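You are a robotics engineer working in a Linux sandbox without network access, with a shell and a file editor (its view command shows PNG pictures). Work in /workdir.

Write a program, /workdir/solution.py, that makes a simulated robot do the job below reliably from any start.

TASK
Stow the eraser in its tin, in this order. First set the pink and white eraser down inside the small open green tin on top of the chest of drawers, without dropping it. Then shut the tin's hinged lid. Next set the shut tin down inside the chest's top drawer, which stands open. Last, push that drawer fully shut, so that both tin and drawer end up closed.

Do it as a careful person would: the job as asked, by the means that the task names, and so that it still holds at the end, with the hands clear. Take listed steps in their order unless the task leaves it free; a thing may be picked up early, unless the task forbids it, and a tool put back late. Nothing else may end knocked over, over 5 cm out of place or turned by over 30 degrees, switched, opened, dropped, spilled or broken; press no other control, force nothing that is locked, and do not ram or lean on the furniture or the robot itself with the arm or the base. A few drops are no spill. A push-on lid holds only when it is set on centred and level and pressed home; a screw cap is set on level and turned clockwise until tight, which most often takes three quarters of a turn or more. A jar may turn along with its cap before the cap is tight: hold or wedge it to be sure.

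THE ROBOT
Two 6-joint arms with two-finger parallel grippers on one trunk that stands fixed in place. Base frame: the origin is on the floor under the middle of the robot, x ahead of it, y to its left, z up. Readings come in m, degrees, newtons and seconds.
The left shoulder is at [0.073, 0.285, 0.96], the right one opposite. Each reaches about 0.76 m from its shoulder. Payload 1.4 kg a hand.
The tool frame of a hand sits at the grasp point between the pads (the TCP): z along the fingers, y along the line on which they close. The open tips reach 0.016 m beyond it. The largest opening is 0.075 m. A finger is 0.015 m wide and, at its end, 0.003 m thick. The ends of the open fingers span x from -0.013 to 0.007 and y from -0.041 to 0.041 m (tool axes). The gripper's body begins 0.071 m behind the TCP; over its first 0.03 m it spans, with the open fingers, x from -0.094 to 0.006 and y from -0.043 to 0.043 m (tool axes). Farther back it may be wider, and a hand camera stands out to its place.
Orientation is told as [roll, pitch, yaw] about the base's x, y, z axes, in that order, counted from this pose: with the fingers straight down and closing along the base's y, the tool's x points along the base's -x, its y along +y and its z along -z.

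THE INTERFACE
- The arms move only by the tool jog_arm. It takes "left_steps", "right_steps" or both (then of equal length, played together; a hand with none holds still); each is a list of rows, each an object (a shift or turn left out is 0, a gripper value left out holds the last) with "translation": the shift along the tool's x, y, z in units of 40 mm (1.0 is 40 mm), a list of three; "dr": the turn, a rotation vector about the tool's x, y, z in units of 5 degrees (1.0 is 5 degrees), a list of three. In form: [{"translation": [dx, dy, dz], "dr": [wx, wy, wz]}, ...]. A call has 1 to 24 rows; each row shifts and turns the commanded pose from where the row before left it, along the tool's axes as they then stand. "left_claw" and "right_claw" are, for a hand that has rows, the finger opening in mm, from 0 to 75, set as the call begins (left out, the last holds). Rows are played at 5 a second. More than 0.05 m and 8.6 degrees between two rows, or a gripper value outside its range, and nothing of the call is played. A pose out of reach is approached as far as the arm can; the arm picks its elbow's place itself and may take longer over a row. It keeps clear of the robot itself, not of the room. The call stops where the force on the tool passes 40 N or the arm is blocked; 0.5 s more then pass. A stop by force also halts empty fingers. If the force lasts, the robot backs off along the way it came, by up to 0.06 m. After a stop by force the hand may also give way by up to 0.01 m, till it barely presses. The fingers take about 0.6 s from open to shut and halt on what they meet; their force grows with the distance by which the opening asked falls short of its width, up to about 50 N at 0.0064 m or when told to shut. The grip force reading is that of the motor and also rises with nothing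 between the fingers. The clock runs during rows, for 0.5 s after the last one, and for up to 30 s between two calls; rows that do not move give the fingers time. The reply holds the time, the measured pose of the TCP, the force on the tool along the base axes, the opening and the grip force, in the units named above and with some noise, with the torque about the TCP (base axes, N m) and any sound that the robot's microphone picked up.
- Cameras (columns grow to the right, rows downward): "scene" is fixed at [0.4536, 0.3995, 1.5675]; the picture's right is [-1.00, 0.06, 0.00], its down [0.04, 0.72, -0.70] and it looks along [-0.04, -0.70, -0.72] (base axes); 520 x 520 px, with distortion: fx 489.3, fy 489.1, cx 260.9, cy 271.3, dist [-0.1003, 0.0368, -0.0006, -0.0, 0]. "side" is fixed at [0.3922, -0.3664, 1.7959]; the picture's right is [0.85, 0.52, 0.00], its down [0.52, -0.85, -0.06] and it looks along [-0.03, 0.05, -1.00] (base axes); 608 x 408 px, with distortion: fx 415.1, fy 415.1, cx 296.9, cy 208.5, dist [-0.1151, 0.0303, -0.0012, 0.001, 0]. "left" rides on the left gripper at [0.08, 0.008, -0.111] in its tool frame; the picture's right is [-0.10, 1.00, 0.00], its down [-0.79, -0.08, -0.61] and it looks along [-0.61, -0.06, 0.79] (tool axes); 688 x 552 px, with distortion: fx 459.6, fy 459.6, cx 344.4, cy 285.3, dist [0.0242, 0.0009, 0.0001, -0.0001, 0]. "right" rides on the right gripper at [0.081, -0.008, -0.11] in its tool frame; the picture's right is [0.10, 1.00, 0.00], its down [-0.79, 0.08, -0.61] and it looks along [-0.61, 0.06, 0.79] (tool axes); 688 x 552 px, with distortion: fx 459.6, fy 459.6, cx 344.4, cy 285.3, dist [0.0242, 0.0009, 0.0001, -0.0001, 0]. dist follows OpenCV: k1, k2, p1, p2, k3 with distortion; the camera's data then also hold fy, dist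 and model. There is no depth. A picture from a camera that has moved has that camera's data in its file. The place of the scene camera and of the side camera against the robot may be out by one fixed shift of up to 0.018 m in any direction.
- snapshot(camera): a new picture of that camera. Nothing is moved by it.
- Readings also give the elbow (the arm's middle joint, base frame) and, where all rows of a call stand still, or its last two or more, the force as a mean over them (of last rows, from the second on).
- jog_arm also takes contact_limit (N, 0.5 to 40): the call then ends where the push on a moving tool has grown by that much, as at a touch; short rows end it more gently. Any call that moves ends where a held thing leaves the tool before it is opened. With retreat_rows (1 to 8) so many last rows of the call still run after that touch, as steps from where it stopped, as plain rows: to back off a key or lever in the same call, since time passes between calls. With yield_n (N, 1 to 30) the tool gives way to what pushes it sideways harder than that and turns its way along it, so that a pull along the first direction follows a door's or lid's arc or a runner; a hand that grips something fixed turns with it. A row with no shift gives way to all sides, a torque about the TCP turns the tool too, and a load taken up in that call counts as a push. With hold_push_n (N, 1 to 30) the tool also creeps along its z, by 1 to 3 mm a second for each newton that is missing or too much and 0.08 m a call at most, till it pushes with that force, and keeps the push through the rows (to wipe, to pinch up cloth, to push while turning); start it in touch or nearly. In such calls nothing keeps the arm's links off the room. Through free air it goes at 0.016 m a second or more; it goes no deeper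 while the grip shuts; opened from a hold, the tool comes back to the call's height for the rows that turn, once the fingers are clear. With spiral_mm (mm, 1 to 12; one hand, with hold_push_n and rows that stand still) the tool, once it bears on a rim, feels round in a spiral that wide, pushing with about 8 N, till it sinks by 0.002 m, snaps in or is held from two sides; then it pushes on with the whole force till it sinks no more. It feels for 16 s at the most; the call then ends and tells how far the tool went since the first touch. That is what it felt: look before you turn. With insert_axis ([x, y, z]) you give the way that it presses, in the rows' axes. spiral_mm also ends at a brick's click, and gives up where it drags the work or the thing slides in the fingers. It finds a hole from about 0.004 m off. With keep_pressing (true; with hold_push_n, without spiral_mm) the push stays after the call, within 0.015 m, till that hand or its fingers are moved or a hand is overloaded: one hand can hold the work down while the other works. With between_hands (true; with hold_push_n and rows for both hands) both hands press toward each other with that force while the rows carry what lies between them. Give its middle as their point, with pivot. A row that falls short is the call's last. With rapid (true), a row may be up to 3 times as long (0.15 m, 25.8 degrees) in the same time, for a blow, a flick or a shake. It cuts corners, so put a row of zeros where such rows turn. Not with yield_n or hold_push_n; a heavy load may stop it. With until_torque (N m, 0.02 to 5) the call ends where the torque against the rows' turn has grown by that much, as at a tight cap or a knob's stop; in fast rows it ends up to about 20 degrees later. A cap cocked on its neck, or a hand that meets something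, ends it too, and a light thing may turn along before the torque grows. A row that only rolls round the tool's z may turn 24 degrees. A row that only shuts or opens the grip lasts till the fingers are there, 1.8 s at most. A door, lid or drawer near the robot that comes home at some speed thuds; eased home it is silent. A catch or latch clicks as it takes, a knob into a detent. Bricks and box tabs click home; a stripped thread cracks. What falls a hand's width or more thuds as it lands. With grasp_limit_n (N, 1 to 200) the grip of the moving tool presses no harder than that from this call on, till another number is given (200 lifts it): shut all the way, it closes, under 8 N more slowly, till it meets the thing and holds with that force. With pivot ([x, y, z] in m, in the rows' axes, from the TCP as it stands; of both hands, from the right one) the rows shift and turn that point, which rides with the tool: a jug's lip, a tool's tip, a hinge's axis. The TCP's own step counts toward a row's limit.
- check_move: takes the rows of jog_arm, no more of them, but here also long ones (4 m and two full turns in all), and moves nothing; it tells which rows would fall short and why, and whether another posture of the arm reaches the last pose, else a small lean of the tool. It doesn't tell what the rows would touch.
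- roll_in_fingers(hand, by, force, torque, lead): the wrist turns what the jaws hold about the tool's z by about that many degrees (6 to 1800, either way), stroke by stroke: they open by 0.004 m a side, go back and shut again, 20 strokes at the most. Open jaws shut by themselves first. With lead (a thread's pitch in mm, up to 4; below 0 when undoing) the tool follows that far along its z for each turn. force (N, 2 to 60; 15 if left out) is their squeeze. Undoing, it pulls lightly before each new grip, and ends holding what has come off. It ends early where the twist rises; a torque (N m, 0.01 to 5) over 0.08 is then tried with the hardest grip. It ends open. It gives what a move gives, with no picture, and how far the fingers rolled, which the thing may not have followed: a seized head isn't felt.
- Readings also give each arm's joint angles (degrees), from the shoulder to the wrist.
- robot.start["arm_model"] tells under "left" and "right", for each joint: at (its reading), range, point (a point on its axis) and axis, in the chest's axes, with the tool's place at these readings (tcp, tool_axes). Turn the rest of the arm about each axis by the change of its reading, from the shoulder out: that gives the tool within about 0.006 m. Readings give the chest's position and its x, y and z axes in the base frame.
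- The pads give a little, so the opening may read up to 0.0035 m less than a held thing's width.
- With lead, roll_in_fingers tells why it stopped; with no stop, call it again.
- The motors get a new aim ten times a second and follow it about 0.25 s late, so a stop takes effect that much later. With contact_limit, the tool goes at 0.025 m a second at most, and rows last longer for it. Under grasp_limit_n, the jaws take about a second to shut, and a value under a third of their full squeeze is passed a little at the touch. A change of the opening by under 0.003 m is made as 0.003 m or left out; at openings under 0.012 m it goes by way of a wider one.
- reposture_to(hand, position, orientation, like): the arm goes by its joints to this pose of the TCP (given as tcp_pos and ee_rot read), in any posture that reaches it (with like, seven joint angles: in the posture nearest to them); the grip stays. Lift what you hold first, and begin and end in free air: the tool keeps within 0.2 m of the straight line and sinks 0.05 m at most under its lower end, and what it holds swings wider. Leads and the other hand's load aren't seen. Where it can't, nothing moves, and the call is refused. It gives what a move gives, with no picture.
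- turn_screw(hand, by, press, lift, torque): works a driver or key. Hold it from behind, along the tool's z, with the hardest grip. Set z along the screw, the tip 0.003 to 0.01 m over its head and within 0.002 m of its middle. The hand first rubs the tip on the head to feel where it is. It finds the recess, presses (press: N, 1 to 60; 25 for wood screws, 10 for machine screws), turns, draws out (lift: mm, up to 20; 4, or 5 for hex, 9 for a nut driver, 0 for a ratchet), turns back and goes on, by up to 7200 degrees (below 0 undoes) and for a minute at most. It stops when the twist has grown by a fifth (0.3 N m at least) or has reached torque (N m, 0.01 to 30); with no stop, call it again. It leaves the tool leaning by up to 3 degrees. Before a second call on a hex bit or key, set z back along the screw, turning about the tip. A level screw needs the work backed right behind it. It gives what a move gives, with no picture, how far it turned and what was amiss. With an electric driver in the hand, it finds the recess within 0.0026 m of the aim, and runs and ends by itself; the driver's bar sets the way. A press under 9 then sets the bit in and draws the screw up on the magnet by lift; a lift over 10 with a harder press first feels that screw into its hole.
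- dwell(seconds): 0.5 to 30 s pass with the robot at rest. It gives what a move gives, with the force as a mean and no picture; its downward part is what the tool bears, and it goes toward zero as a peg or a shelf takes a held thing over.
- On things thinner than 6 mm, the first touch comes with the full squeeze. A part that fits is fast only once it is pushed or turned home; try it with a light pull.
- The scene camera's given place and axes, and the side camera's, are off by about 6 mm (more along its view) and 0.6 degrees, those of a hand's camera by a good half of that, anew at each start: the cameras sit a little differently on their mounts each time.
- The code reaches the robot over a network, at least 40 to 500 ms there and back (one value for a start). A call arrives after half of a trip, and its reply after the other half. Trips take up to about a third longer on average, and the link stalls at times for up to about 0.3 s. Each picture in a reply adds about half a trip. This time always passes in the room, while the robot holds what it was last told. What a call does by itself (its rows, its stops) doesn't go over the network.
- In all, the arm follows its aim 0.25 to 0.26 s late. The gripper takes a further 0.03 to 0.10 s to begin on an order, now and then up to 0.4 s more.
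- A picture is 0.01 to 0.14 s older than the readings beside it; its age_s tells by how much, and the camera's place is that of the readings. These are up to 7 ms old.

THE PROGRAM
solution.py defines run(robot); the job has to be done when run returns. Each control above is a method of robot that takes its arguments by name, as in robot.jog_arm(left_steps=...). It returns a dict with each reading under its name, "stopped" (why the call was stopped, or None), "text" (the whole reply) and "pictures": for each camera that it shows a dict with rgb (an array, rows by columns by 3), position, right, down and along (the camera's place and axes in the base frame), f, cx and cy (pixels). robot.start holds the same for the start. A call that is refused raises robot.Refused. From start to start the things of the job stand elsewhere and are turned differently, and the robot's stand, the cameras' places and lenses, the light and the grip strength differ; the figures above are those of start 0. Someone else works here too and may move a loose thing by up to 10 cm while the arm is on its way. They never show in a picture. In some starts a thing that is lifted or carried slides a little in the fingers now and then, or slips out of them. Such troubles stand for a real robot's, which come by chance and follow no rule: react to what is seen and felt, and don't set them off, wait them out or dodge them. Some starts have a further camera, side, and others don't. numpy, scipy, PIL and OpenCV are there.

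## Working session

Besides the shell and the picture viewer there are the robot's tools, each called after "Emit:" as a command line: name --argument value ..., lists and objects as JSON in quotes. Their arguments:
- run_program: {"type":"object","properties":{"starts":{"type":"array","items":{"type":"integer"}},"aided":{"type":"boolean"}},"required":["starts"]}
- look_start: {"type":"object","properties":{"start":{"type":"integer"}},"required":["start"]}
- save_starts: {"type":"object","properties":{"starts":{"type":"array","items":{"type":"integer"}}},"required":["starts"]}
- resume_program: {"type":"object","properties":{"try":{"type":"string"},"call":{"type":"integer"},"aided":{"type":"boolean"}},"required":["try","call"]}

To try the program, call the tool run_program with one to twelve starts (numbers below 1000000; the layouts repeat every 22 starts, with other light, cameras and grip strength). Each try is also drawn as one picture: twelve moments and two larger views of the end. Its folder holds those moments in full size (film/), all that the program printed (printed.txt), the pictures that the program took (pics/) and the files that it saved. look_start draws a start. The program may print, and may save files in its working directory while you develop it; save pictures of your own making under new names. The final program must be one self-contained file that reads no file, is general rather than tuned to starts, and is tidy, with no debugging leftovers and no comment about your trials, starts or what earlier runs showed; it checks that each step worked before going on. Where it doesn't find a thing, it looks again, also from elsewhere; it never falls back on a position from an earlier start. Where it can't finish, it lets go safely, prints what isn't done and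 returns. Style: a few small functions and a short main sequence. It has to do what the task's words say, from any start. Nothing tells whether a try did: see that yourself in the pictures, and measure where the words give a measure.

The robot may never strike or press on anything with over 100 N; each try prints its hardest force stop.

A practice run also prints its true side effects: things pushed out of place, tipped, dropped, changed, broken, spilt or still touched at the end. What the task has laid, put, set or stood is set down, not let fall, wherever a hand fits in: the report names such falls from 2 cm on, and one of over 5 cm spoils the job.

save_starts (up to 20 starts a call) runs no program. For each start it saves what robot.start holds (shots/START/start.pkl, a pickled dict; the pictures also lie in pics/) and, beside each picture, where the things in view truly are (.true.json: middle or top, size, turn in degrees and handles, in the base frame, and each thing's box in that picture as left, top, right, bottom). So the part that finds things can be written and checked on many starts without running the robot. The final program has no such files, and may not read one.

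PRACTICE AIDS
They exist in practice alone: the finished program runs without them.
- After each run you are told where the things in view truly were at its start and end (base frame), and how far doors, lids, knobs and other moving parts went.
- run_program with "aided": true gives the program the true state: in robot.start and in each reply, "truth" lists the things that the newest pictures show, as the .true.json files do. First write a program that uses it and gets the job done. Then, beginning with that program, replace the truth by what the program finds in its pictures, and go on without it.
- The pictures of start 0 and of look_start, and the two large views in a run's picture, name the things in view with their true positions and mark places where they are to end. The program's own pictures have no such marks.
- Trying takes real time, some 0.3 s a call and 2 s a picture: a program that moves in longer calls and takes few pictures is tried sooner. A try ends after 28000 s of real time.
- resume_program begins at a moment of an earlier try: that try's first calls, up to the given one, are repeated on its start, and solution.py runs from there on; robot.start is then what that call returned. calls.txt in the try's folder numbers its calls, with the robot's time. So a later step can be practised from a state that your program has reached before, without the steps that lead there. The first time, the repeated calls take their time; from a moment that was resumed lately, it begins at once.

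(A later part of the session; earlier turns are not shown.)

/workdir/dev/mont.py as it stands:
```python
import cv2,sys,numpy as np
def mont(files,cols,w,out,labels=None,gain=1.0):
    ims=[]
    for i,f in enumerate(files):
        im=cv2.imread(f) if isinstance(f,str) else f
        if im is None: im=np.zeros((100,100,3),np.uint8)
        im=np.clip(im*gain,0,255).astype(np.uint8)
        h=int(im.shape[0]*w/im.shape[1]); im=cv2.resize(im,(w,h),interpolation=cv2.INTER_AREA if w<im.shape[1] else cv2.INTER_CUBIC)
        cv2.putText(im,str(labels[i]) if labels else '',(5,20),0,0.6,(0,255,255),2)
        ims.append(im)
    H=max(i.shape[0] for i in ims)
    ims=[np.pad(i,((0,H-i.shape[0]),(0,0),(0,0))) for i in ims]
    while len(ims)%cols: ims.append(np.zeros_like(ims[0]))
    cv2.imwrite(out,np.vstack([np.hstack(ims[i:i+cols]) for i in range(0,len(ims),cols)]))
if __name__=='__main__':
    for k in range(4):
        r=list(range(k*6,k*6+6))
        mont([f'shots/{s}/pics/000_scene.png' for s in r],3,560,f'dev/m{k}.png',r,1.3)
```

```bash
    job.travel(path[0])
    job.look()
    for x in (opening + 0.01, opening - 0.03, 0.05, 0.015, 0.005, 0, -0.005, -0.01):
        job.slide(pose(face - x) @ turn, speed=0.04, touching=x < opening)
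    job.picture("scene")
    job.slide(pose(face - 0.06) @ turn)


def run(robot):
    job = Job(robot)
    try:
        for step in (start, stow_eraser, shut_lid, stow_tin, shut_drawer):
            step(job)
    except Stuck as reason:
        print("Not done:", reason)
E
cat > dev/hook.py <<'E'


# ======== DEV HOOKS
import pickle as _pk, time as _t, traceback as _tb, sys as _sys
np.set_printoptions(precision=1, suppress=True, linewidth=220)
_F = open('log.txt', 'w'); _N = [0]; _J = [None]; _REC = []; _TR = {}
def _log(*a): print(*a, file=_F, flush=True)
def _where(): return '>'.join(f.name for f in _tb.extract_stack()[:-2] if f.filename == _tb.extract_stack()[-1].filename and not f.name.startswith('_') and f.name not in ('run', '<module>'))
def _draw(S, p, z=1):
    im = np.clip(p.rgb[..., ::-1] * 1.4 * (0.7 + 0.3 * p.clear[..., None]), 0, 255).astype(np.uint8)
    names = [n for n in SHAPES if n in S.known and not (n == S.held and p.camera in ROW)]; F = S.frames(p, S.mean, names)
    for n in names:
        for f, (_, b) in zip(F[n], parts(n, S[n])):
            L = carry(f, b.points)
            if L[:, 2].min() > .03: cv2.polylines(im, [cv2.convexHull(np.int32(p.pixels(L) * 8))], True, (255, 255, 0) if n in MOVED else (255, 0, 255), 1, cv2.LINE_AA, 3)
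    for n, (part, pts, inw, found) in getattr(S, 'debug', {}).items():
        for b in found: cv2.circle(im, tuple(np.int32(b * 8)), 8, (0, 0, 255), -1, cv2.LINE_AA, 3)
    return im
def _fmt(v): return '[%.1f %.1f %.1f|%.1f %.1f %.1f|%.1f]' % (*(v[:3] * 1e3), *v[3:])
_upd = Scene.update
def _update(self, p, *a, **k):
    self.debug = {}; self.fit = {}; self.costs = []; t = _t.time(); r = _upd(self, p, *a, **k); _N[0] += 1
    cv2.imwrite('o%02d.jpg' % _N[0], _draw(self, p))
    _log('PIC', _N[0], p.camera, _where(), '%.1fs' % (_t.time() - t), 'seen', sorted(self.seen), 'steady', sorted(self.steady), self.costs, ' '.join(f'{n[0]}{v[1]}/{v[0]}' for n, v in self.fit.items()), ' '.join(f'{n[0]}{v:.2f}' for n, v in self.scores.items()))
    _log('     tin', _fmt(self['tin']), 'er', _fmt(self['eraser']), 'open %.4f' % self['chest'][6], 'dq', self['joints'][:6], 'mt', self['mount'][:3] * 1e3, 'vw', self['view'][:3] * 1e3)
    return r
Scene.update = _update
_fol = Arm.follow
def _follow(self, w, *a, **k):
    r = _fol(self, w, *a, **k); S = _J[0].scene
    if len(w) and S.arm is self:
        C = inv(S.frame('chest')); e = (C @ self.tool)[:3, 3] - (C @ links(self.hand, w[-1])[-1])[:3, 3]; T = S.tool()
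        _log('MOV', _where(), 't%.0f' % self.clock, 'ok' if r else 'STOP', 'at', T[:3, 3] * 1e3, unpose(T @ DOWN)[3:], 'err', e * 1e3, 'F', C[:3, :3] @ self.force, 'w %.1f' % (self.width * 1e3), 'q', self.q.round(), 'b', self.bias)
    return r
Arm.follow = _follow
_rd = Arm.read
def _read(self, r):
    _rd(self, r); self.clock = r['clock']
    if r.get('stopped'): _log('   STOPPED', r['stopped'])
    for l in r.get('text', '').split('\n'):
        if any(k in l.lower() for k in ('sound', 'heard', 'click', 'thud', 'short')): _log('   TEXT', l[:200])
Arm.read = _read
_gr = Arm.grip
def _grip(self, *a, **k):
    r = _gr(self, *a, **k); _log('GRIP', _where(), a, 'w %.1f' % (self.width * 1e3)); return r
Arm.grip = _grip
_ji = Job.__init__
def _jinit(self, robot): _J[0] = self; _ji(self, robot)
Job.__init__ = _jinit
class _Robot:
    def __init__(s, r): s._r = r; s.start = r.start; s.Refused = r.Refused; _REC.append(('start', {}, r.start))
    def __getattr__(s, n):
        def f(**k):
            r = getattr(s._r, n)(**k); _REC.append((n, k, r)); S = _J[0].scene
            if n == 'snapshot' and 'truth' in r and 'chest' in S.known:
                tr = r['truth']; tr = tr.get('things', tr) if isinstance(tr, dict) else tr
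                _log('  TRUE', *[f"{t['name']}: {t.get('centre')} yaw {t.get('yaw')} tilt {t.get('tilt')};" if 'now' not in t else f"{t['name']}: {t['now']};" for t in tr if 'top' not in t and 'towel' not in t['name']])
            return r
        return f
_run = run
def run(robot):
    try: _run(_Robot(robot))
    except Exception: _log(_tb.format_exc()); print(_tb.format_exc()[-600:])
    finally: _pk.dump(_REC, open('rec.pkl', 'wb'))
E
cat > dev/mk.sh <<'E'
#!/bin/bash
cd /workdir; cat src/[a-z]_*.py > dev/sol.py; cat dev/sol.py dev/hook.py > solution.py; python -m py_compile solution.py
E
dev/mk.sh; export OMP_NUM_THREADS=1 OPENBLAS_NUM_THREADS=1
cat > dev/t_plan.py <<'E'
import sys,time; sys.path.insert(0,'dev')
import ds; from sol import *
np.set_printoptions(precision=0,suppress=True,linewidth=200)
class Rb:
    def __init__(s,d):s.start=d
    def jog_arm(s,**k):raise Stuck('jog')
for s in range(int(sys.argv[1]),int(sys.argv[2])):
    d,T=ds.load(s);H,R=ds.chestframe(T);org=H+R@[.182,0,.8];yaw=np.degrees(np.arctan2(R[1,0],R[0,0]))
    job=Job(Rb(d));S=job.scene;S.reset('chest',np.r_[org,0,0,yaw,.17],[]);job.arm=S.arm=Arm(job.robot,'left' if yaw>10 else 'right')
    for n,k in(('tin','mint tin'),('eraser','eraser')):S.reset(n,np.r_[((T[k]['centre']-org)@R)[:2],0,0,0,T[k]['yaw']-yaw,105*(n=='tin')],[])
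    S.reset('mug',[.342,-.29,0,0,0,200,0],[]);S.reset('stapler',[.342,-.12,0,0,0,10,0],[]);out=f'{s:2d} q0 {job.arm.q} L {Arm(job.robot,"left").q}'
    for n,f in(('eraser',plan_eraser_grip),('tin',plan_tin_grip)):
        t=time.time()
        if n=='tin':S['tin'][6]=0
        try:
            g=f(job);u=unpose(g@DOWN);out+=f' | {n} {u[3:]} q {job.planner().joints(S.frame(n)@g)}'
            pl=(places_in_tin if n=='eraser' else places_in_drawer)(job,round(np.degrees(np.arcsin((g@DOWN)[2,0]*-1))));out+=f' place {pl[0]:.0f} {pl[2:] if n=="eraser" else np.r_[pl[1][0][1,3]*100,unpose(pl[1][0]@DOWN)[3:]]}'
        except Stuck as e:out+=' | '+str(e)
        out+=f' {time.time()-t:.0f}s'
    print(out,flush=True)
E
(python dev/t_plan.py 0 11 > /tmp/a 2>&1 & python dev/t_plan.py 11 22 > /tmp/b 2>&1; wait); cat /tmp/a /tmp/b
```

```text
 0 q0 [  2.  -5. 109.  76.  -0.   2.] L [-51.  30.  65.  85.   0. -50.] | eraser [  8. -15. 178.] q [-49.  38.  90.  35.  -3.  19.] place 10 (0, -15, 6, 0) 2s | tin [-0. -5.  0.] q [-25.  51.  67.  58.  -2. -29.] place 15 [-11.   0.  -5.  90.] 7s
 1 q0 [ 7.  2. 95. 83. -0.  7.] L [-45.  19.  81.  79.  -0. -45.] | eraser [  0. -30.   0.] q [ 0. 64. 44. 54. 25. 52.] place 18 (180, -30, -6, 0) 1s | tin [  0.  -5. 180.] q [ 6. 57. 55. 63.  2. 20.] place 15 [-11.   0.  -5.  90.] 9s
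 2 q0 [-60.   2. 102.  76.   0. -59.] L [-52.  33.  60.  86.  -0. -52.] | eraser [  0. -20. 180.] q [-55.  52.  65.  48. -14. -44.] place 12 (0, -20, 6, 0) 1s | tin [-0. -0.  0.] q [-33.  55.  60.  65.   0. -14.] place 15 [-11.   0.  -0.  90.] 8s
 3 q0 [-57.   2. 102.  76.   0. -57.] L [-51.  32.  62.  85.   1. -51.] | eraser [  0.  -0. 180.] q [-33.  36.  94.  49.   0.  67.] place 10 (180, 0, -6, 0) 1s | tin [  0.  -0. 180.] q [-10.  41.  86.  54.   0.  29.] place 15 [-11.   0.  -0.  90.] 4s
 4 q0 [-59.   2.  93.  85.   0. -59.] L [-52.  34.  59.  87.   0. -52.] | eraser [ -0. -15.  -0.] q [-25.  40.  87.  41. -10. -40.] place 10 (0, -15, 6, 0) 1s | tin [  0. -15.  -0.] q [-14.  64.  42.  61.   7.  26.] place 15 [-11.   0. -15.  90.] 5s
 5 q0 [-78.  16.  85.  78.   0. -78.] L [-51.  32.  62.  86.  -0. -51.] | eraser [-0. -0.  0.] q [-62.  50.  70.  60.   0.  20.] place 10 (180, 0, -6, 0) 3s | tin [  0.  -0. 180.] q [-56.  14. 127.  39.   0.  54.] place 16 [-6.  0. -0. 90.] 9s
 6 q0 [-59.   1. 103.  76.   1. -59.] L [-53.  36.  57.  88.  -1. -52.] | eraser [  0. -10.   0.] q [-49.  46.  76.  50.  -5. -33.] place 11 (180, -10, -6, 0) 1s | tin [  0.  -5. 180.] q [-29.  62.  46.  68.   2.  22.] place 15 [-11.   0.  -5.  90.] 6s
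 7 q0 [-45.   4. 100.  76.   1. -45.] L [-43.  14.  88.  78.   0. -42.] | eraser [  0. -30. 180.] q [ -8.  66.  39.  59. -26. -58.] place 18 (0, -30, 6, 0) 1s | tin [-0. -5. -0.] q [ 8. 53. 63. 59.  1. 11.] place 15 [-11.   0.  -5.  90.] 9s
 8 q0 [-40.   4. 100.  76.   1. -40.] L [-45.  18.  82.  79.  -0. -45.] | eraser [ -0. -20.   0.] q [  3.  45.  78.  43. -14. -44.] place 12 (180, -20, -6, 0) 1s | tin [  0.  -5. 180.] q [17. 65. 40. 71.  3. 34.] place 15 [-11.   0.  -5.  90.] 9s
 9 q0 [-19.  11.  83.  86.   0. -19.] L [-51.  32.  63.  85.  -0. -51.] | eraser [ 0. -0. -0.] q [-54.  40.  89.  52.   0.  46.] place 10 (0, 0, 6, 0) 4s | tin [ 0. -0. -0.] q [-18.  26. 109.  44.   0.  98.] place 15 [-11.   0.  -0.  90.] 7s
10 q0 [-44.   4. 100.  76.   1. -44.] L [-44.  17.  84.  79.  -0. -44.] | eraser [  0. -10. 180.] q [-10.  51.  67.  57.   9.  62.] place 11 (0, -10, 6, 0) 1s | tin [  0. -10.   0.] q [11. 57. 54. 58.  0.  1.] place 15 [-11.   0. -10.  90.] 9s
11 q0 [-60.   2. 102.  76.   0. -60.] L [  0.   4. 100.  76.  -0.   0.] | eraser [-0. -0.  0.] q [-62.  35.  96.  49.   0.  85.] place 10 (180, 0, -6, 0) 1s | tin [  0.  -0. 180.] q [-23.  62.  46.  72.   0.  -7.] place 15 [-11.   0.  -0.  90.] 8s
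12 q0 [-60.   3. 101.  76.   1. -60.] L [ -0.   4. 100.  76.  -0.   0.] | eraser [ 12.   0. 180.] q [-34.  67.  38.  63.  -3.  78.] place 10 (0, 0, 6, 0) 2s | tin [ 0. -0. -0.] q [-25.  64.  43.  73.   0.  53.] place 15 [-11.   0.  -0.  90.] 7s
13 q0 [-16.   1. 103.  76.   0. -17.] L [-53.  35.  56.  88.   0. -53.] | eraser [  0. -15. 180.] q [-44.  36.  94.  51.  15.  93.] place 10 (180, -15, -6, 0) 1s | tin [  0.  -5. 180.] q [-41.  63.  43.  71.   4.  54.] place 15 [-11.   0.  -5.  90.] 9s
14 q0 [ -5.  -2. 100.  81.  -0.  -5.] L [ -5.  -2. 100.  81.  -0.  -5.] | the eraser cannot be reached 0s | the tin cannot be reached 2s
15 q0 [-44.   4.  99.  76.   0. -44.] L [-46.  21.  79.  80.  -0. -46.] | eraser [-0. -5.  0.] q [ -7.  50.  69.  61.  -5. -95.] place 11 (180, -5, -6, 0) 1s | tin [  0.  -5. 180.] q [13. 56. 57. 62.  2. 30.] place 15 [-11.   0.  -5.  90.] 8s
16 q0 [-60.   2. 102.  76.   0. -59.] L [-50.  28.  67.  84.  -0. -50.] | eraser [ -0. -35.  -0.] q [-36.  29. 111.   5.  -0.  -1.] place 18 (0, -35, 6, 0) 3s | tin [-0. -0.  0.] q [-13.  39.  88.  53.   0. -77.] place 15 [-11.   0.  -0.  90.] 6s
17 q0 [27. 10. 82. 88. -0. 27.] L [-44.  17.  84.  79.  -0. -44.] | eraser [  0. -10. 180.] q [-12.  54.  62.  60.   9.  61.] place 11 (0, -10, 6, 0) 1s | tin [  0. -10.   0.] q [16. 60. 49. 61.  1.  6.] place 15 [-11.   0. -10.  90.] 9s
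18 q0 [-15.  -0.  98.  83.  -0. -16.] L [-0.  4. 93. 83.  0.  0.] | eraser [  0.  -0. 180.] q [-52.  24. 114.  42.   0.  53.] place 10 (0, 0, 6, 0) 3s | tin [-0. -0.  0.] q [-35.  31. 102.  47.   0.  73.] place 15 [-11.   0.  -0.  90.] 8s
19 q0 [ -2.  -9. 113.  77.  -0.  -3.] L [  0.   4. 100.  76.  -0.   0.] | eraser [-16.  -0.   0.] q [-32.  43.  84.  41.  10. -53.] place 10 (0, 0, 6, 0) 3s | tin [ 0. -0.  0.] q [-25.  27. 109.  45.   0.  88.] place 15 [-11.   0.  -0.  90.] 8s
20 q0 [-60.   2. 102.  76.   1. -60.] L [-52.  34.  59.  87.   0. -52.] | the eraser cannot be reached 4s | tin [-0. -5. -0.] q [-30.  62.  45.  72.  -5. -79.] place 15 [-11.   0.  -5.  90.] 9s
21 q0 [-27.   9.  94.  77.  -0. -27.] L [-27.   9.  94.  77.  -0. -27.] | the eraser cannot be reached 0s | the tin cannot be reached 2s
```

Emit:
run_program --starts '[3]' --aided true

```text
start 3: the program ran to its end; ended at 199 s after 89 calls; force stops 0; side effects: none; picture: runs/007_start3/film.png
truly, at the start (base frame, m): eraser middle [0.405, -0.48, 0.806], turned 80.0 degrees; mint tin top [0.449, -0.35, 0.802], turned 151.0 degrees; mint tin lid middle [0.427, -0.378, 0.849], turned to 105.0 degrees (shut 0.0, open 105.0); mint tin middle [0.449, -0.35, 0.813], turned 141.0 degrees; top chest drawer middle [0.528, -0.147, 0.679], slid to 0.17 (shut 0.0, open 0.343); mug middle [0.573, -0.601, 0.847], turned 165.0 degrees
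truly, at the end (base frame, m): eraser middle [0.542, -0.302, 0.663], turned -134.0 degrees; mint tin top [0.542, -0.3, 0.654], turned -125.0 degrees; mint tin lid middle [0.542, -0.3, 0.683], turned to -0.0 degrees (shut 0.0, open 105.0); mint tin middle [0.542, -0.3, 0.666], turned -135.0 degrees; top chest drawer middle [0.649, -0.267, 0.679], slid to -0.0 (shut 0.0, open 0.343); face towel middle [0.707, -0.226, 0.803], its own corners [[0.912, -0.221, 0.803], [0.711, -0.029, 0.806], [0.51, -0.229, 0.803], [0.716, -0.421, 0.803]], 100% lying open; second chest drawer middle [0.648, -0.266, 0.515], slid to 0.0 (shut 0.0, open 0.343); hairbrush middle [0.827, -0.176, 0.673], turned -135.0 degrees; wash bowl middle [0.82, 0.007, 0.83], turned 135.0 degrees; stapler middle [0.693, -0.481, 0.816], turned 145.0 degrees; stapler arm middle [0.692, -0.48, 0.841], turned to -0.0 degrees (shut 0.0, open 9.0); third chest drawer middle [0.648, -0.266, 0.337], slid to 0.0 (shut 0.0, open 0.343)
truly, parts that move: mint tin lid turns from 0 (shut) to 105 (open) degrees: 105 at the start, -0 to 105 on the way, -0 at the end; top chest drawer slides from 0 (shut) to 343 (open) mm: 170 at the start, 0 to 170 on the way, -0 at the end; stapler arm turns from 0 (shut) to 9 (open) degrees: -0 at the start, -0 to -0 on the way, -0 at the end; second chest drawer slides from 0 (shut) to 343 (open) mm: 0 at the start, 0 to 0 on the way, 0 at the end; third chest drawer slides from 0 (shut) to 343 (open) mm: 0 at the start, 0 to 0 on the way, 0 at the end
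```

```bash
cd /workdir; cut -c1-230 runs/007_start3/log.txt | grep -v '^     tin' | sed 's/mint tin/tin/g; s/top chest drawer/drw/'| cut -c1-200
```

```text
PIC 1 scene start 4.0s seen ['chest', 'tin'] steady ['chest', 'tin'] [3, 23] t39/44 c161/163 t0.90 e0.65 m0.82 s0.74 b0.80
PIC 2 side start 3.2s seen ['chest', 'eraser', 'tin'] steady ['chest', 'eraser', 'tin'] [5, 24, 25, 44] t37/40 e16/19 c141/144 t0.91 e0.83 m0.57 s0.74 b0.33
MOV start>find>look_at>travel t16 ok at [  75.  -197.2  133.7] [ 0.2  0.  39.4] err [-2.6  3.   3.7] F [-3.8 -2.5 -1. ] w 75.0 q [-5. 37. 66. 77. -0.  0.] b [-0.5  0.   0.7 -0.7  0.2 -0.4]
  TRUE eraser: [0.405, -0.48, 0.806] yaw 80.0 tilt 0; tin lid: 105.0; tin: [0.449, -0.35, 0.813] yaw 141.0 tilt 0; drw: 0.17; stapler: [0.693, -0.481, 0.816] yaw 145.0 tilt 0; stapler arm: -0.0; mug: 
PIC 3 right start>find>look_at>look 2.7s seen ['eraser', 'finger', 'tin'] steady ['eraser', 'finger'] [65, 37, 79, 55] t113/127 e49/49 f105/119 t0.94 e1.00 m0.00 s0.00 b0.00
MOV start>find>look_at>travel t22 ok at [  79.4 -197.9  125.5] [  0.1   0.1 108.4] err [ 2.7 -1.9 -4.5] F [3.6 3.2 0. ] w 75.0 q [ -2.  35.  72.  76.  -0. -67.] b [-0.  -0.4  0.3 -0.   0.1 -0.1]
  TRUE eraser: [0.405, -0.48, 0.806] yaw 80.0 tilt 0; tin lid: 105.0; tin: [0.449, -0.35, 0.813] yaw 141.0 tilt 0; drw: 0.17; stapler: [0.693, -0.481, 0.816] yaw 145.0 tilt 0; stapler arm: -0.0; mug: 
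PIC 4 right start>find>look_at>look 2.0s seen ['tin'] steady ['tin'] [18, 33] t117/131 t0.95 e0.08 m0.00 s0.00 b0.00
MOV start>find>look_at>travel t30 ok at [  73.2 -197.9  129.8] [ -0.   -0.  -31.2] err [-2.2 -0.3 -0.2] F [ 3.8  2.6 -0.2] w 75.0 q [-12.  33.  74.  75.   1.  63.] b [-0.2  0.1 -0.4  0.3  0.1 -0.3]
  TRUE eraser: [0.405, -0.48, 0.806] yaw 80.0 tilt 0; tin lid: 105.0; tin: [0.449, -0.35, 0.813] yaw 141.0 tilt 0; drw: 0.17; stapler: [0.693, -0.481, 0.816] yaw 145.0 tilt 0; stapler arm: -0.0; mug: 
PIC 5 right start>find>look_at>look 2.3s seen ['eraser', 'tin'] steady ['eraser', 'tin'] [35, 49, 53, 62] t175/195 e25/25 c14/14 t0.98 e0.84 m0.00 s0.00 b0.00
MOV start>find>look_at>travel t37 ok at [  78.5 -198.9  131.9] [ 0.2  0.1 73.2] err [ 1.3 -0.1  1.9] F [-2.7 -3.2 -1. ] w 75.0 q [ -4.  38.  65.  78.  -1. -34.] b [-0.  -0.4  0.3 -0.4  0.2 -0.2]
  TRUE eraser: [0.405, -0.48, 0.806] yaw 80.0 tilt 0; tin lid: 105.0; tin: [0.449, -0.35, 0.813] yaw 141.0 tilt 0; drw: 0.17; stapler: [0.693, -0.481, 0.816] yaw 145.0 tilt 0; stapler arm: -0.0; mug: 
PIC 6 right start>find>look_at>look 2.2s seen ['tin'] steady ['tin'] [12, 30] t122/134 c18/18 t0.98 e0.12 m0.00 s0.29 b0.00
GRIP stow_eraser (0.075,) w 75.0
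MOV stow_eraser>find>look_at>travel t44 ok at [ 138.7 -322.7  129.3] [-0.  -0.8 18. ] err [ 0.3  0.1 -0.7] F [-5.3 -1.9 -1. ] w 75.0 q [-28.  38.  66.  77.  -0.  -2.] b [-0.   0.3 -0.4  0.3  0.2 -0.2]
  TRUE eraser: [0.405, -0.48, 0.806] yaw 80.0 tilt 0; tin lid: 105.0; tin: [0.449, -0.35, 0.813] yaw 141.0 tilt 0; drw: 0.17; mug: [0.573, -0.601, 0.847] yaw 165.0 tilt 0; stapler: [0.693, -0.481, 0.8
PIC 7 right stow_eraser>find>look_at>look 4.3s seen ['eraser', 'tin'] steady ['eraser', 'tin'] [20, 26, 31, 46] t60/66 e90/90 c8/8 t0.91 e1.03 m0.27 s0.00 b0.00
MOV stow_eraser>grasp>travel t52 ok at [ 134.5 -319.6  128. ] [ -0.3   0.3 -54.9] err [ 0.4 -0.6 -2. ] F [0.6 0.5 0. ] w 75.0 q [-32.  32.  76.  74.  -0.  66.] b [ 0.1 -0.3 -0.   0.   0.3  0.3]
  TRUE eraser: [0.405, -0.48, 0.806] yaw 80.0 tilt 0; tin lid: 105.0; tin: [0.449, -0.35, 0.813] yaw 141.0 tilt 0; drw: 0.17; mug: [0.573, -0.601, 0.847] yaw 165.0 tilt 0; stapler: [0.693, -0.481, 0.8
PIC 8 right stow_eraser>grasp>look 1.9s seen ['eraser'] steady ['eraser'] [3, 22] e90/90 c18/18 t0.20 e1.03 m0.40 s0.00 b0.00
GRIP stow_eraser>grasp (0.045,) w 44.9
MOV stow_eraser>grasp>travel t58 ok at [ 134.4 -318.9   71.4] [  0.4  -0.3 -55.4] err [0.3 0.1 1.4] F [0.6 0.5 2. ] w 44.9 q [-32.  33.  87.  61.   0.  67.] b [ 0.1  0.2 -0.4  0.4  0.2  0.1]
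  TRUE eraser: [0.405, -0.48, 0.806] yaw 80.0 tilt 0; tin lid: 105.0; tin: [0.449, -0.35, 0.813] yaw 141.0 tilt 0; drw: 0.17; mug: [0.573, -0.601, 0.847] yaw 165.0 tilt 0; stapler: [0.693, -0.481, 0.8
PIC 9 right stow_eraser>grasp>look 1.7s seen ['eraser'] steady ['eraser'] [5, 25] e99/100 c12/12 t0.12 e1.04 m0.18 s0.00 b0.00
MOV stow_eraser>grasp>travel t61 ok at [ 133.6 -319.4   43.7] [ -0.2  -0.1 -55.5] err [-0.5 -0.3  0.3] F [ 1.2 -0.4  1. ] w 44.9 q [-32.  35.  90.  56.   0.  67.] b [ 0.   0.2 -0.4  0.2  0.1 -0.1]
MOV stow_eraser>grasp>slide t62 ok at [ 132.9 -318.7   27. ] [ -0.1   0.  -55.2] err [-1.2  0.4  0.6] F [-1.7 -0.8  1.2] w 44.9 q [-32.  37.  92.  53.   0.  67.] b [-0.1  0.4 -0.5  0.   0.   0. ]
MOV stow_eraser>grasp>slide t64 ok at [ 135.  -320.2   17.8] [  0.   -0.1 -55.4] err [ 0.9 -1.1 -0.6] F [0.1 1.2 1.7] w 44.9 q [-32.  38.  93.  51.   0.  67.] b [ 0.1  0.3 -0.4  0.1 -0.   0.1]
GRIP stow_eraser>grasp (0,) w 21.8
MOV stow_eraser>grasp>slide t68 ok at [ 132.3 -318.8   38.8] [ -0.3   0.2 -55.3] err [-1.8  0.2 -4.6] F [ 0.2 -0.8 -2.8] w 21.8 q [-32.  36.  91.  55.  -0.  67.] b [ 0.  -0.1 -0.9  0.7  0.   0.2]
  TRUE eraser: [0.403, -0.48, 0.827] yaw 80.0 tilt 0; tin lid: 105.0; tin: [0.449, -0.35, 0.813] yaw 141.0 tilt 0; drw: 0.17; mug: [0.573, -0.601, 0.847] yaw 165.0 tilt 0; stapler: [0.693, -0.481, 0.8
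PIC 10 right stow_eraser>look 0.3s seen ['eraser'] steady ['eraser'] [19, 23] e53/56 c6/6 t0.08 e0.00 m0.00 s0.00 b0.00
MOV stow_eraser>travel t74 ok at [  69.2 -199.7  106.2] [-5.7  2.9  6. ] err [-0.1  0.9  6.2] F [-0.1 -0.4  1.4] w 21.8 q [-8. 43. 63. 81.  3. 30.] b [-0.1  0.6 -0.5  0.2  0.1  0.1]
  TRUE eraser: [0.449, -0.348, 0.895] yaw 141.0 tilt 6; tin lid: 105.0; tin: [0.449, -0.35, 0.813] yaw 141.0 tilt 0; drw: 0.17; stapler: [0.693, -0.481, 0.816] yaw 145.0 tilt 0; stapler arm: -0.0; mug
PIC 11 right stow_eraser>look 2.2s seen ['eraser', 'tin'] steady ['eraser', 'tin'] [17, 34, 32, 49] t125/135 e53/55 c7/7 t1.04 e0.00 m0.00 s0.00 b0.00
MOV stow_eraser>travel t77 ok at [  69.5 -201.5   69.6] [-6.1  3.4  5.6] err [ 0.3 -0.8 -0.4] F [-0.4 -0.1  1.6] w 21.8 q [-8. 45. 69. 74.  3. 30.] b [ 0.1  0.6 -0.6  0.3  0.  -0.1]
  TRUE eraser: [0.448, -0.348, 0.858] yaw 141.0 tilt 7; tin lid: 105.0; tin: [0.449, -0.35, 0.813] yaw 141.0 tilt 0; drw: 0.17; stapler: [0.693, -0.481, 0.816] yaw 145.0 tilt 0; stapler arm: -0.0; mug
PIC 12 right stow_eraser>look 2.0s seen ['eraser', 'tin'] steady ['eraser', 'tin'] [21, 34, 38, 51] t111/127 e53/55 c5/5 t0.98 e0.00 m0.00 s0.00 b0.00
MOV stow_eraser>travel t80 ok at [  68.3 -200.3   58.1] [-6.   3.7  6.4] err [-0.7  0.6 -1.5] F [5.1 3.9 0.6] w 21.8 q [-8. 46. 70. 72.  3. 29.] b [-0.   0.3 -0.5  0.2  0.1  0.1]
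MOV stow_eraser>slide t82 ok at [  69.6 -200.3   36.4] [-6.2  3.4  6. ] err [0.5 0.5 1.8] F [-0.9  0.9  0.4] w 21.8 q [-8. 47. 72. 68.  3. 29.] b [-0.1  0.1  0.2 -0.4 -0.   0. ]
MOV stow_eraser>slide t84 ok at [  69.8 -199.8   23.9] [-6.2  3.3  6. ] err [0.8 1.  0.3] F [0.8 0.3 1.9] w 21.8 q [-8. 48. 74. 66.  3. 29.] b [-0.1  0.1  0.2 -0.4 -0.   0. ]
  TRUE eraser: [0.449, -0.348, 0.812] yaw 141.0 tilt 7; tin lid: 105.0; tin: [0.449, -0.35, 0.813] yaw 141.0 tilt 0; drw: 0.17; stapler: [0.693, -0.481, 0.816] yaw 145.0 tilt 0; stapler arm: -0.0; mug
PIC 13 right stow_eraser>look 3.3s seen ['eraser', 'tin'] steady ['eraser', 'tin'] [22, 36, 40, 54] t100/112 e40/42 c4/4 t1.00 e0.00 m0.00 s0.00 b0.00
GRIP stow_eraser>release (0.029,) w 28.8
MOV stow_eraser>slide t91 ok at [  69.8 -200.2   59.1] [-6.3  3.4  5.5] err [ 0.5 -0.2 -3.9] F [-0.2  0.9 -2.7] w 28.8 q [-8. 46. 69. 73.  3. 30.] b [ 0.  -0.4  0.1 -0.1  0.1 -0.3]
MOV stow_eraser>travel t92 ok at [  71.  -196.5  130.1] [-4.   0.1  5.6] err [1.2 3.6 0.1] F [ 1.1  0.6 -1.8] w 28.8 q [-8. 41. 61. 82.  3. 30.] b [-0.2 -1.1  0.8 -0.6  0.1 -0.4]
  TRUE eraser: [0.449, -0.348, 0.81] yaw 143.0 tilt 0; tin lid: 104.8; tin: [0.451, -0.348, 0.813] yaw 142.0 tilt 0; drw: 0.17; stapler: [0.693, -0.481, 0.816] yaw 145.0 tilt 0; stapler arm: -0.0; mug
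PIC 14 right stow_eraser>look 2.5s seen ['eraser', 'tin'] steady ['eraser', 'tin'] [24, 35, 42, 53] t153/177 e73/74 c8/8 t0.77 e1.00 m0.00 s0.00 b0.00
GRIP shut_lid (0,) w 0.0
MOV shut_lid>travel t100 ok at [  85.1 -264.3  106.5] [-0.  -1.   6.4] err [ 1.5 -2.5  0.1] F [4.6 2.2 1.3] w 0.0 q [-18.  32.  81.  68.   0.  19.] b [ 0.  -0.4  0.1  0.1 -0.2 -0.3]
  TRUE eraser: [0.449, -0.348, 0.81] yaw 143.0 tilt 0; tin lid: 104.8; tin: [0.451, -0.348, 0.813] yaw 142.0 tilt 0; drw: 0.17; mug: [0.573, -0.601, 0.847] yaw 165.0 tilt 0; stapler: [0.693, -0.481, 0
PIC 15 right shut_lid>look 2.4s seen ['eraser', 'tin'] steady ['eraser', 'tin'] [27, 36, 45, 49] t116/129 e72/75 c14/14 t0.68 e0.95 m0.00 s0.00 b0.00
MOV shut_lid>slide t104 ok at [  82.1 -260.9   78. ] [ 0.4 -0.3  6.6] err [-1.5  0.5  2.6] F [-1.6 -2.8  0.8] w 0.0 q [-18.  33.  85.  63.  -0.  19.] b [-0.1  0.3 -0.5  0.3 -0.  -0.3]
MOV shut_lid>slide t106 ok at [  81.5 -236.9   79.9] [0.  0.2 6.7] err [ 0.8 -1.3 -0.2] F [-4.1 -2.8 -0.5] w 0.0 q [-15.  36.  80.  66.  -0.  22.] b [-0.1  0.3 -0.5  0.3 -0.  -0.3]
  TRUE eraser: [0.449, -0.347, 0.81] yaw 144.0 tilt 0; tin lid: 93.4; tin: [0.451, -0.348, 0.813] yaw 142.0 tilt 0; drw: 0.17; mug: [0.573, -0.601, 0.847] yaw 165.0 tilt 0; stapler: [0.693, -0.481, 0.
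MOV shut_lid>slide t108 ok at [  79.2 -215.9   81.3] [0.1 0.2 6.8] err [ 0.9 -1.4  1.6] F [-3.8 -3.  -0.9] w 0.0 q [-12.  38.  76.  67.  -0.  25.] b [-0.1  0.3 -0.5  0.3 -0.  -0.3]
  TRUE eraser: [0.449, -0.347, 0.81] yaw 143.0 tilt 0; tin lid: 66.4; tin: [0.451, -0.347, 0.813] yaw 142.0 tilt 0; drw: 0.17; stapler: [0.693, -0.481, 0.816] yaw 145.0 tilt 0; stapler arm: -0.0; mug:
MOV shut_lid>slide t109 ok at [  75.  -197.2   71.3] [-0.1  0.4  6.5] err [-1.2 -0.7  2.8] F [-3.4 -3.8 -0.8] w 0.0 q [-10.  41.  74.  67.  -0.  27.] b [-0.1  0.3 -0.5  0.3 -0.  -0.3]
  TRUE eraser: [0.449, -0.347, 0.81] yaw 143.0 tilt 0; tin lid: 34.7; tin: [0.451, -0.347, 0.813] yaw 142.0 tilt 0; drw: 0.17; stapler: [0.693, -0.481, 0.816] yaw 145.0 tilt 0; stapler arm: -0.0; mug:
MOV shut_lid>slide t111 ok at [  76.1 -186.1   52.4] [-0.1  0.1  6.6] err [0.9 0.6 2.7] F [-0.2  0.5  1.9] w 0.0 q [-8. 43. 74. 64. -0. 28.] b [-0.1  0.3 -0.5  0.3 -0.  -0.3]
  TRUE eraser: [0.449, -0.347, 0.81] yaw 143.0 tilt 0; tin lid: 1.1; tin: [0.451, -0.348, 0.813] yaw 142.0 tilt 0; drw: 0.17; stapler: [0.693, -0.481, 0.816] yaw 145.0 tilt 0; stapler arm: -0.0; mug: 
   TEXT heard: thud
MOV shut_lid>slide t113 ok at [  76.3 -185.5   51. ] [-0.1  0.   6.6] err [1.2 1.3 6.3] F [3.1 0.8 3.5] w 0.0 q [-8. 44. 74. 64. -0. 28.] b [-0.1  0.3 -0.5  0.3 -0.  -0.3]
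  TRUE eraser: [0.449, -0.347, 0.81] yaw 143.0 tilt 0; tin lid: -0.0; tin: [0.451, -0.348, 0.813] yaw 142.0 tilt 0; drw: 0.17; stapler: [0.693, -0.481, 0.816] yaw 145.0 tilt 0; stapler arm: -0.0; mug:
MOV shut_lid>slide t114 ok at [  75.3 -187.2   86.4] [-0.2  0.3  6.5] err [ 0.2 -0.4 -3.3] F [-0.6  0.7 -1.1] w 0.0 q [-9. 42. 69. 71. -0. 28.] b [-0.  -0.2 -0.5  0.4 -0.  -0.2]
GRIP shut_lid (0.075,) w 75.0
MOV shut_lid>find>look_at>travel t118 ok at [  77.2 -200.   131.3] [-0.3  0.1 37.9] err [0.4 0.8 1.3] F [ 6.5  3.9 -0.3] w 75.0 q [-7. 41. 61. 80.  0. -1.] b [-0.2 -0.6  0.2 -0.2 -0.3 -0.5]
  TRUE eraser: [0.449, -0.347, 0.81] yaw 143.0 tilt 0; tin lid: -0.0; tin: [0.451, -0.347, 0.813] yaw 142.0 tilt 0; drw: 0.17; stapler: [0.693, -0.481, 0.816] yaw 145.0 tilt 0; stapler arm: -0.0; mug:
PIC 16 right shut_lid>find>look_at>look 2.0s seen ['tin'] steady ['tin'] [8, 26] t84/94 c16/16 t1.03 e0.08 m0.17 s0.00 b0.00
MOV shut_lid>find>look_at>travel t124 ok at [  77.9 -197.   131.9] [ -0.2  -0.4 108.6] err [ 0.6 -0.3  1.9] F [3.1 3.1 0.8] w 75.0 q [ -1.  34.  72.  76.  -0. -66.] b [ 0.  -0.2  0.2 -0.2 -0.1 -0.2]
  TRUE eraser: [0.449, -0.347, 0.81] yaw 143.0 tilt 0; tin lid: -0.0; tin: [0.451, -0.347, 0.813] yaw 142.0 tilt 0; drw: 0.17; stapler: [0.693, -0.481, 0.816] yaw 145.0 tilt 0; stapler arm: -0.0; mug:
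PIC 17 right shut_lid>find>look_at>look 2.0s seen ['chest', 'tin'] steady ['chest', 'tin'] [12, 26] t56/69 c32/32 t1.01 e0.08 m0.00 s0.00 b0.00
MOV stow_tin>grasp>travel t134 ok at [  69.9 -197.2  131.6] [ 0.  -0.2  7.3] err [-0.6 -0.   1.6] F [-5.  -3.  -1.8] w 75.0 q [-9. 38. 66. 78. -0. 27.] b [-0.1  0.1 -0.  -0.1 -0.2 -0.1]
  TRUE eraser: [0.449, -0.347, 0.81] yaw 143.0 tilt 0; tin lid: -0.0; tin: [0.451, -0.347, 0.813] yaw 142.0 tilt 0; drw: 0.17; stapler: [0.693, -0.481, 0.816] yaw 145.0 tilt 0; stapler arm: -0.0; mug:
PIC 18 right stow_tin>grasp>look 1.7s seen ['tin'] steady ['tin'] [9, 24] t45/47 c5/5 t1.02 e0.08 m0.00 s0.00 b0.00
GRIP stow_tin>grasp (0.075,) w 75.0
MOV stow_tin>grasp>travel t139 ok at [  71.4 -198.2   72.5] [ 0.2 -0.3  6.5] err [ 0.7 -0.4  2.5] F [0.4 0.1 2. ] w 75.0 q [-9. 39. 77. 65. -0. 28.] b [ 0.1  0.6 -0.1 -0.1 -0.2 -0.4]
  TRUE eraser: [0.449, -0.347, 0.81] yaw 143.0 tilt 0; tin lid: -0.0; tin: [0.451, -0.347, 0.813] yaw 142.0 tilt 0; drw: 0.17; stapler: [0.693, -0.481, 0.816] yaw 145.0 tilt 0; stapler arm: -0.0; mug:
PIC 19 right stow_tin>grasp>look 1.9s seen ['tin'] steady ['tin'] [6, 24] t63/68 c4/4 t1.02 e0.08 m0.00 s0.00 b0.00
MOV stow_tin>grasp>travel t143 ok at [  70.2 -198.9   47.8] [0.  0.1 7.2] err [-0.5 -0.7 -0.6] F [0.3 0.6 2. ] w 75.0 q [-9. 41. 80. 61. -0. 27.] b [ 0.1  0.7 -0.4  0.  -0.1 -0.1]
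MOV stow_tin>grasp>slide t144 ok at [  72.5 -197.6   31.7] [-0.1  0.1  6.9] err [1.8 0.5 0.3] F [ 0.4 -0.1  2.2] w 75.0 q [-9. 43. 81. 58. -0. 27.] b [ 0.2  0.2  0.3 -0.4 -0.2 -0.1]
MOV stow_tin>grasp>slide t146 ok at [  70.8 -197.6   23. ] [-0.1  0.2  6.9] err [ 0.1  0.6 -0.4] F [ 0.4 -0.2  1.8] w 75.0 q [-9. 43. 82. 57. -0. 27.] b [ 0.1 -0.1  0.7 -0.7 -0.2 -0.2]
GRIP stow_tin>grasp (0,) w 49.6
MOV stow_tin>grasp>slide t150 ok at [  67.8 -198.6   41.3] [-0.2  0.6  7.2] err [-2.9 -0.4 -7.1] F [-0.9 -1.  -2.5] w 49.6 q [-9. 41. 81. 60. -0. 27.] b [-0.  -0.6 -0.   0.  -0.1 -0.1]
  TRUE eraser: [0.448, -0.347, 0.831] yaw 143.0 tilt 0; tin lid: -0.0; tin: [0.45, -0.347, 0.834] yaw 142.0 tilt 0; drw: 0.17; stapler: [0.693, -0.481, 0.816] yaw 145.0 tilt 0; stapler arm: -0.0; mug:
PIC 20 right stow_tin>look 1.3s seen ['tin'] steady ['tin'] [5, 24] t35/40 c4/4 t0.00 e0.54 m0.00 s0.00 b0.00
MOV stow_tin>travel t156 ok at [ -64.3 -105.9   36.6] [-0.  -1.  89.8] err [0.3 0.2 3.4] F [ 1.9  3.7 -2. ] w 49.6 q [ 21.  38.  87.  56.  -1. -26.] b [ 0.1 -0.1 -0.1 -0.1  0.1 -0.2]
  TRUE eraser: [0.422, -0.18, 0.826] yaw -134.0 tilt 1; tin lid: -0.0; tin: [0.423, -0.177, 0.829] yaw -135.0 tilt 1; drw: 0.17; hairbrush: [0.706, -0.055, 0.673] yaw -135.0 tilt 3; stapler: [0.693, -
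PIC 21 right stow_tin>look 1.3s seen [] steady [] [5, 23] t20/25 c17/17 t0.00 e0.59 m0.00 s0.00 b0.00
MOV stow_tin>slide t160 ok at [ -63.3 -103.8  -45.2] [-0.1 -1.  90.1] err [1.2 2.3 1.5] F [-0.3  0.8  0.8] w 49.6 q [ 21.  47.  92.  42.  -0. -26.] b [ 0.1  0.1  0.2 -0.1  0.1  0. ]
  TRUE eraser: [0.424, -0.179, 0.744] yaw -134.0 tilt 1; tin lid: -0.0; tin: [0.425, -0.177, 0.747] yaw -135.0 tilt 1; drw: 0.17; hairbrush: [0.706, -0.055, 0.673] yaw -135.0 tilt 3; second chest draw
PIC 22 right stow_tin>look 0.3s seen ['tin'] steady ['tin'] [4, 23] t32/34 c7/7 t0.00 e0.00 m0.00 s0.00 b0.00
MOV stow_tin>slide t163 ok at [ -64.4 -105.4 -114.5] [ 0.  -0.6 90. ] err [0.1 0.7 0.3] F [-0.6 -2.3  0.7] w 49.6 q [ 21.  57.  91.  32.  -0. -26.] b [ 0.1 -0.   0.4 -0.2  0.2  0. ]
MOV stow_tin>slide t165 ok at [ -65.  -106.8 -125.5] [-0.2 -0.4 90. ] err [-0.4 -0.7  3.7] F [-0.4 -3.1  2.3] w 49.6 q [ 21.  59.  92.  31.  -0. -26.] b [ 0.1 -0.   0.4 -0.2  0.2  0. ]
  TRUE eraser: [0.421, -0.181, 0.663] yaw -134.0 tilt 1; tin lid: -0.0; tin: [0.421, -0.179, 0.666] yaw -135.0 tilt 1; drw: 0.17; second chest drawer: 0.0; hairbrush: [0.706, -0.055, 0.673] yaw -135.0
GRIP stow_tin>release (0.058,) w 57.5
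MOV stow_tin>slide t172 ok at [ -66.2 -107.6   39.7] [ 0.1 -0.2 89.9] err [-1.6 -1.5 -3.5] F [ 0.2 -0.1 -3.2] w 57.5 q [ 21.  38.  86.  57.  -0. -26.] b [-0.  -0.2 -0.2  0.2  0.1 -0.2]
  TRUE eraser: [0.42, -0.181, 0.663] yaw -134.0 tilt 0; tin lid: -0.0; tin: [0.421, -0.179, 0.666] yaw -135.0 tilt 0; drw: 0.17; hairbrush: [0.706, -0.055, 0.673] yaw -135.0 tilt 3; stapler: [0.693, -
PIC 23 right stow_tin>look 1.4s seen ['tin'] steady ['tin'] [3, 23] t33/40 c18/18 t1.02 e0.57 m0.00 s0.00 b0.00
GRIP shut_drawer (0,) w 0.0
MOV shut_drawer>travel t182 ok at [-202.2   -2.3  -65.4] [-69.9   0.  104.8] err [-0.4  1.4  4.4] F [ 3.4 -3.4  2.8] w 0.0 q [61. 76. 67. 42. 70.  2.] b [-0.   0.   0.5 -0.5  0.3 -0.7]
  TRUE eraser: [0.42, -0.181, 0.663] yaw -134.0 tilt 0; tin lid: -0.0; tin: [0.421, -0.179, 0.666] yaw -135.0 tilt 0; drw: 0.17; hairbrush: [0.706, -0.055, 0.673] yaw -135.0 tilt 3; second chest drawe
PIC 24 right shut_drawer>look 0.2s seen ['chest'] steady ['chest'] [1] c27/28 t0.08 e0.08 m0.00 s0.00 b0.00
MOV shut_drawer>slide t184 ok at [-180.6   -5.5  -71.6] [-69.9   1.1 105.1] err [ 1.1 -1.8 -1.8] F [-5.5  6.4 -5.6] w 0.0 q [59. 74. 74. 31. 70. -5.] b [ 0.1 -0.4  0.7 -1.1  0.4 -0.3]
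MOV shut_drawer>slide t186 ok at [-150.6   -6.6  -72.8] [-69.9   0.6 105.8] err [-8.8 -2.8 -2.9] F [-4.2  2.1 -3.6] w 0.0 q [ 55.  71.  84.  13.  69. -18.] b [ 0.1 -0.4  0.7 -1.1  0.4 -0.3]
MOV shut_drawer>slide t190 ok at [-59.9  -6.4 -73. ] [-69.5   1.  106.1] err [-8.9 -2.6 -3.2] F [-5.6  1.1 -0.1] w 0.0 q [ 43.  69.  94. -20.  63. -45.] b [ 0.1 -0.4  0.7 -1.1  0.4 -0.3]
MOV shut_drawer>slide t192 ok at [-24.8  -5.5 -72.8] [-69.8   0.9 105.8] err [-8.8 -1.7 -3. ] F [-5.  -2.1  2.8] w 0.0 q [ 39.  70.  94. -27.  61. -52.] b [ 0.1 -0.4  0.7 -1.1  0.4 -0.3]
   TEXT heard: click
MOV shut_drawer>slide t193 ok at [ -6.5  -5.2 -70.2] [-70.    0.4 104.9] err [-0.5 -1.5 -0.5] F [-1.3 -4.7  4.5] w 0.0 q [ 36.  70.  94. -29.  60. -54.] b [ 0.1 -0.4  0.7 -1.1  0.4 -0.3]
MOV shut_drawer>slide t194 ok at [ -3.1  -4.9 -68.2] [-70.3   0.1 104.7] err [-2.2 -1.1  1.6] F [-2.1 -0.3  1.6] w 0.0 q [ 36.  70.  94. -30.  60. -54.] b [ 0.1 -0.4  0.7 -1.1  0.4 -0.3]
MOV shut_drawer>slide t195 ok at [ -2.7  -4.9 -68.3] [-70.2   0.6 104.9] err [-6.7 -1.1  1.6] F [-4.8 -1.8  2.5] w 0.0 q [ 36.  70.  93. -30.  59. -55.] b [ 0.1 -0.4  0.7 -1.1  0.4 -0.3]
MOV shut_drawer>slide t197 ok at [ -2.1  -5.  -68.4] [-70.3   1.  105.1] err [-11.1  -1.2   1.5] F [-5.9 -3.6  2.5] w 0.0 q [ 36.  70.  94. -30.  59. -55.] b [ 0.1 -0.4  0.7 -1.1  0.4 -0.3]
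  TRUE eraser: [0.542, -0.302, 0.663] yaw -134.0 tilt 0; tin lid: -0.0; tin: [0.542, -0.3, 0.666] yaw -135.0 tilt 0; drw: -0.0; second chest drawer: 0.0; hairbrush: [0.827, -0.176, 0.673] yaw -135.0 t
MOV shut_drawer>slide t199 ok at [-61.4  -4.3 -68.8] [-70.2  -0.1 104.7] err [-0.4 -0.5  1. ] F [ 1.4 -0.4 -2.4] w 0.0 q [ 43.  69.  93. -17.  64. -42.] b [ 0.  -0.3  0.8 -1.5  0.1 -0.8]
```

View /workdir/runs/007_start3/film.png

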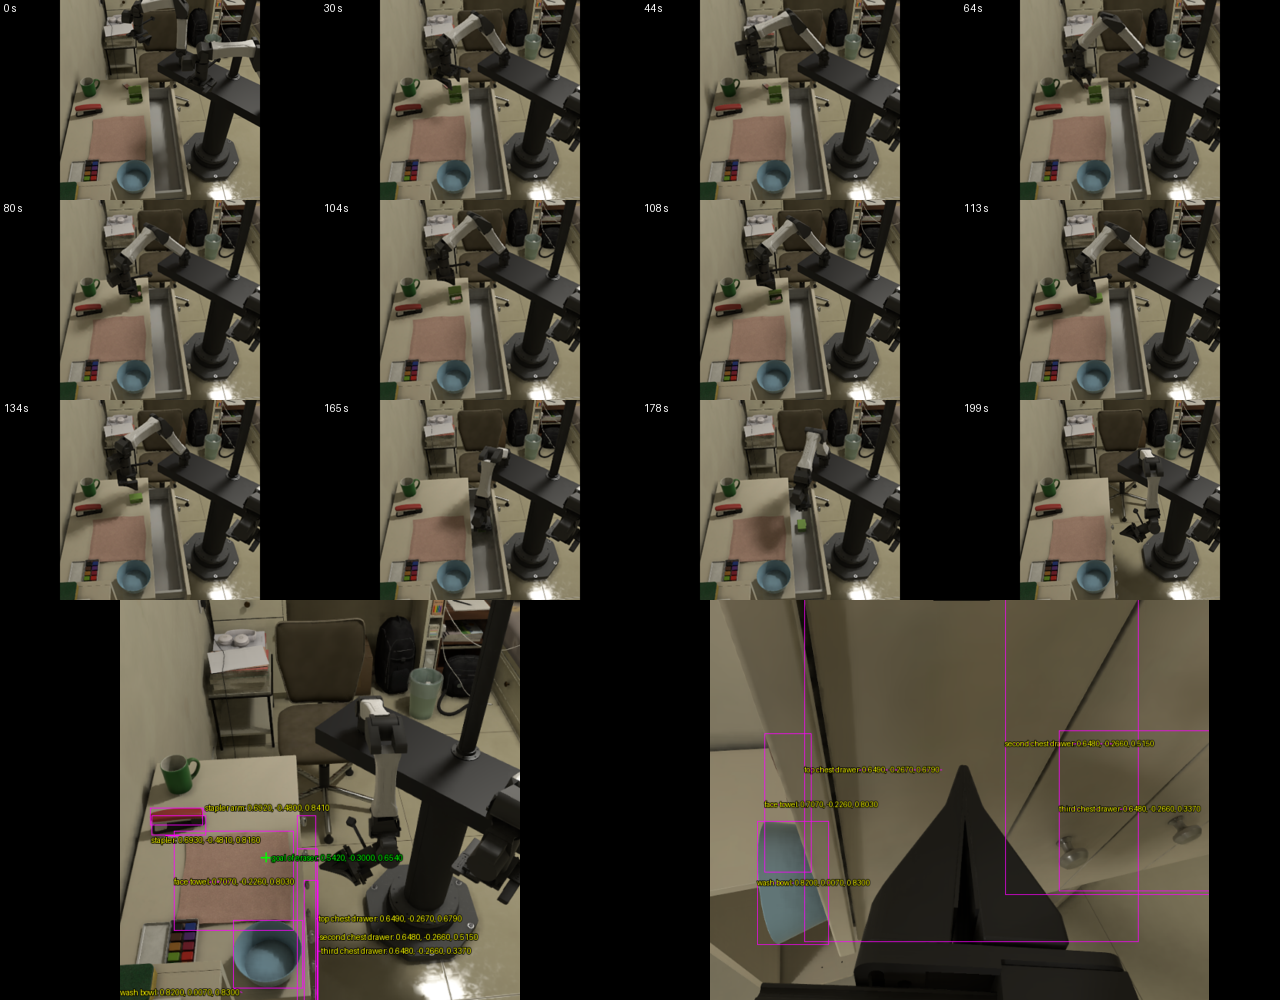

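```bash
cd /workdir; cat > dev/ov.py <<'E'
import sys; sys.path.insert(0,'dev')
from mont import mont
r=sys.argv[1];ids=[]
for a in sys.argv[2:]:
    ids+=list(range(int(a.split('-')[0]),int(a.split('-')[-1])+1))
import glob;r=sorted(glob.glob(f'runs/{r}'))[-1]
mont([f'{r}/o{i:02d}.jpg' for i in ids],min(4,len(ids)),440 if len(ids)>2 else 688,'dev/m0.png',ids)
E
python dev/ov.py 007_start3 9-16 19-22; ls runs/007_start3 | head -50 | tr '\n' ' '; du -sh runs; df -h . | tail -1
```

```text
calls.txt film film.png log.txt o01.jpg o02.jpg o03.jpg o04.jpg o05.jpg o06.jpg o07.jpg o08.jpg o09.jpg o10.jpg o11.jpg o12.jpg o13.jpg o14.jpg o15.jpg o16.jpg o17.jpg o18.jpg o19.jpg o20.jpg o21.jpg o22.jpg o23.jpg o24.jpg pics printed.txt rec.pkl solution.py 224M	runs
/dev/vda        252G  4.8G   77G   6% /
```

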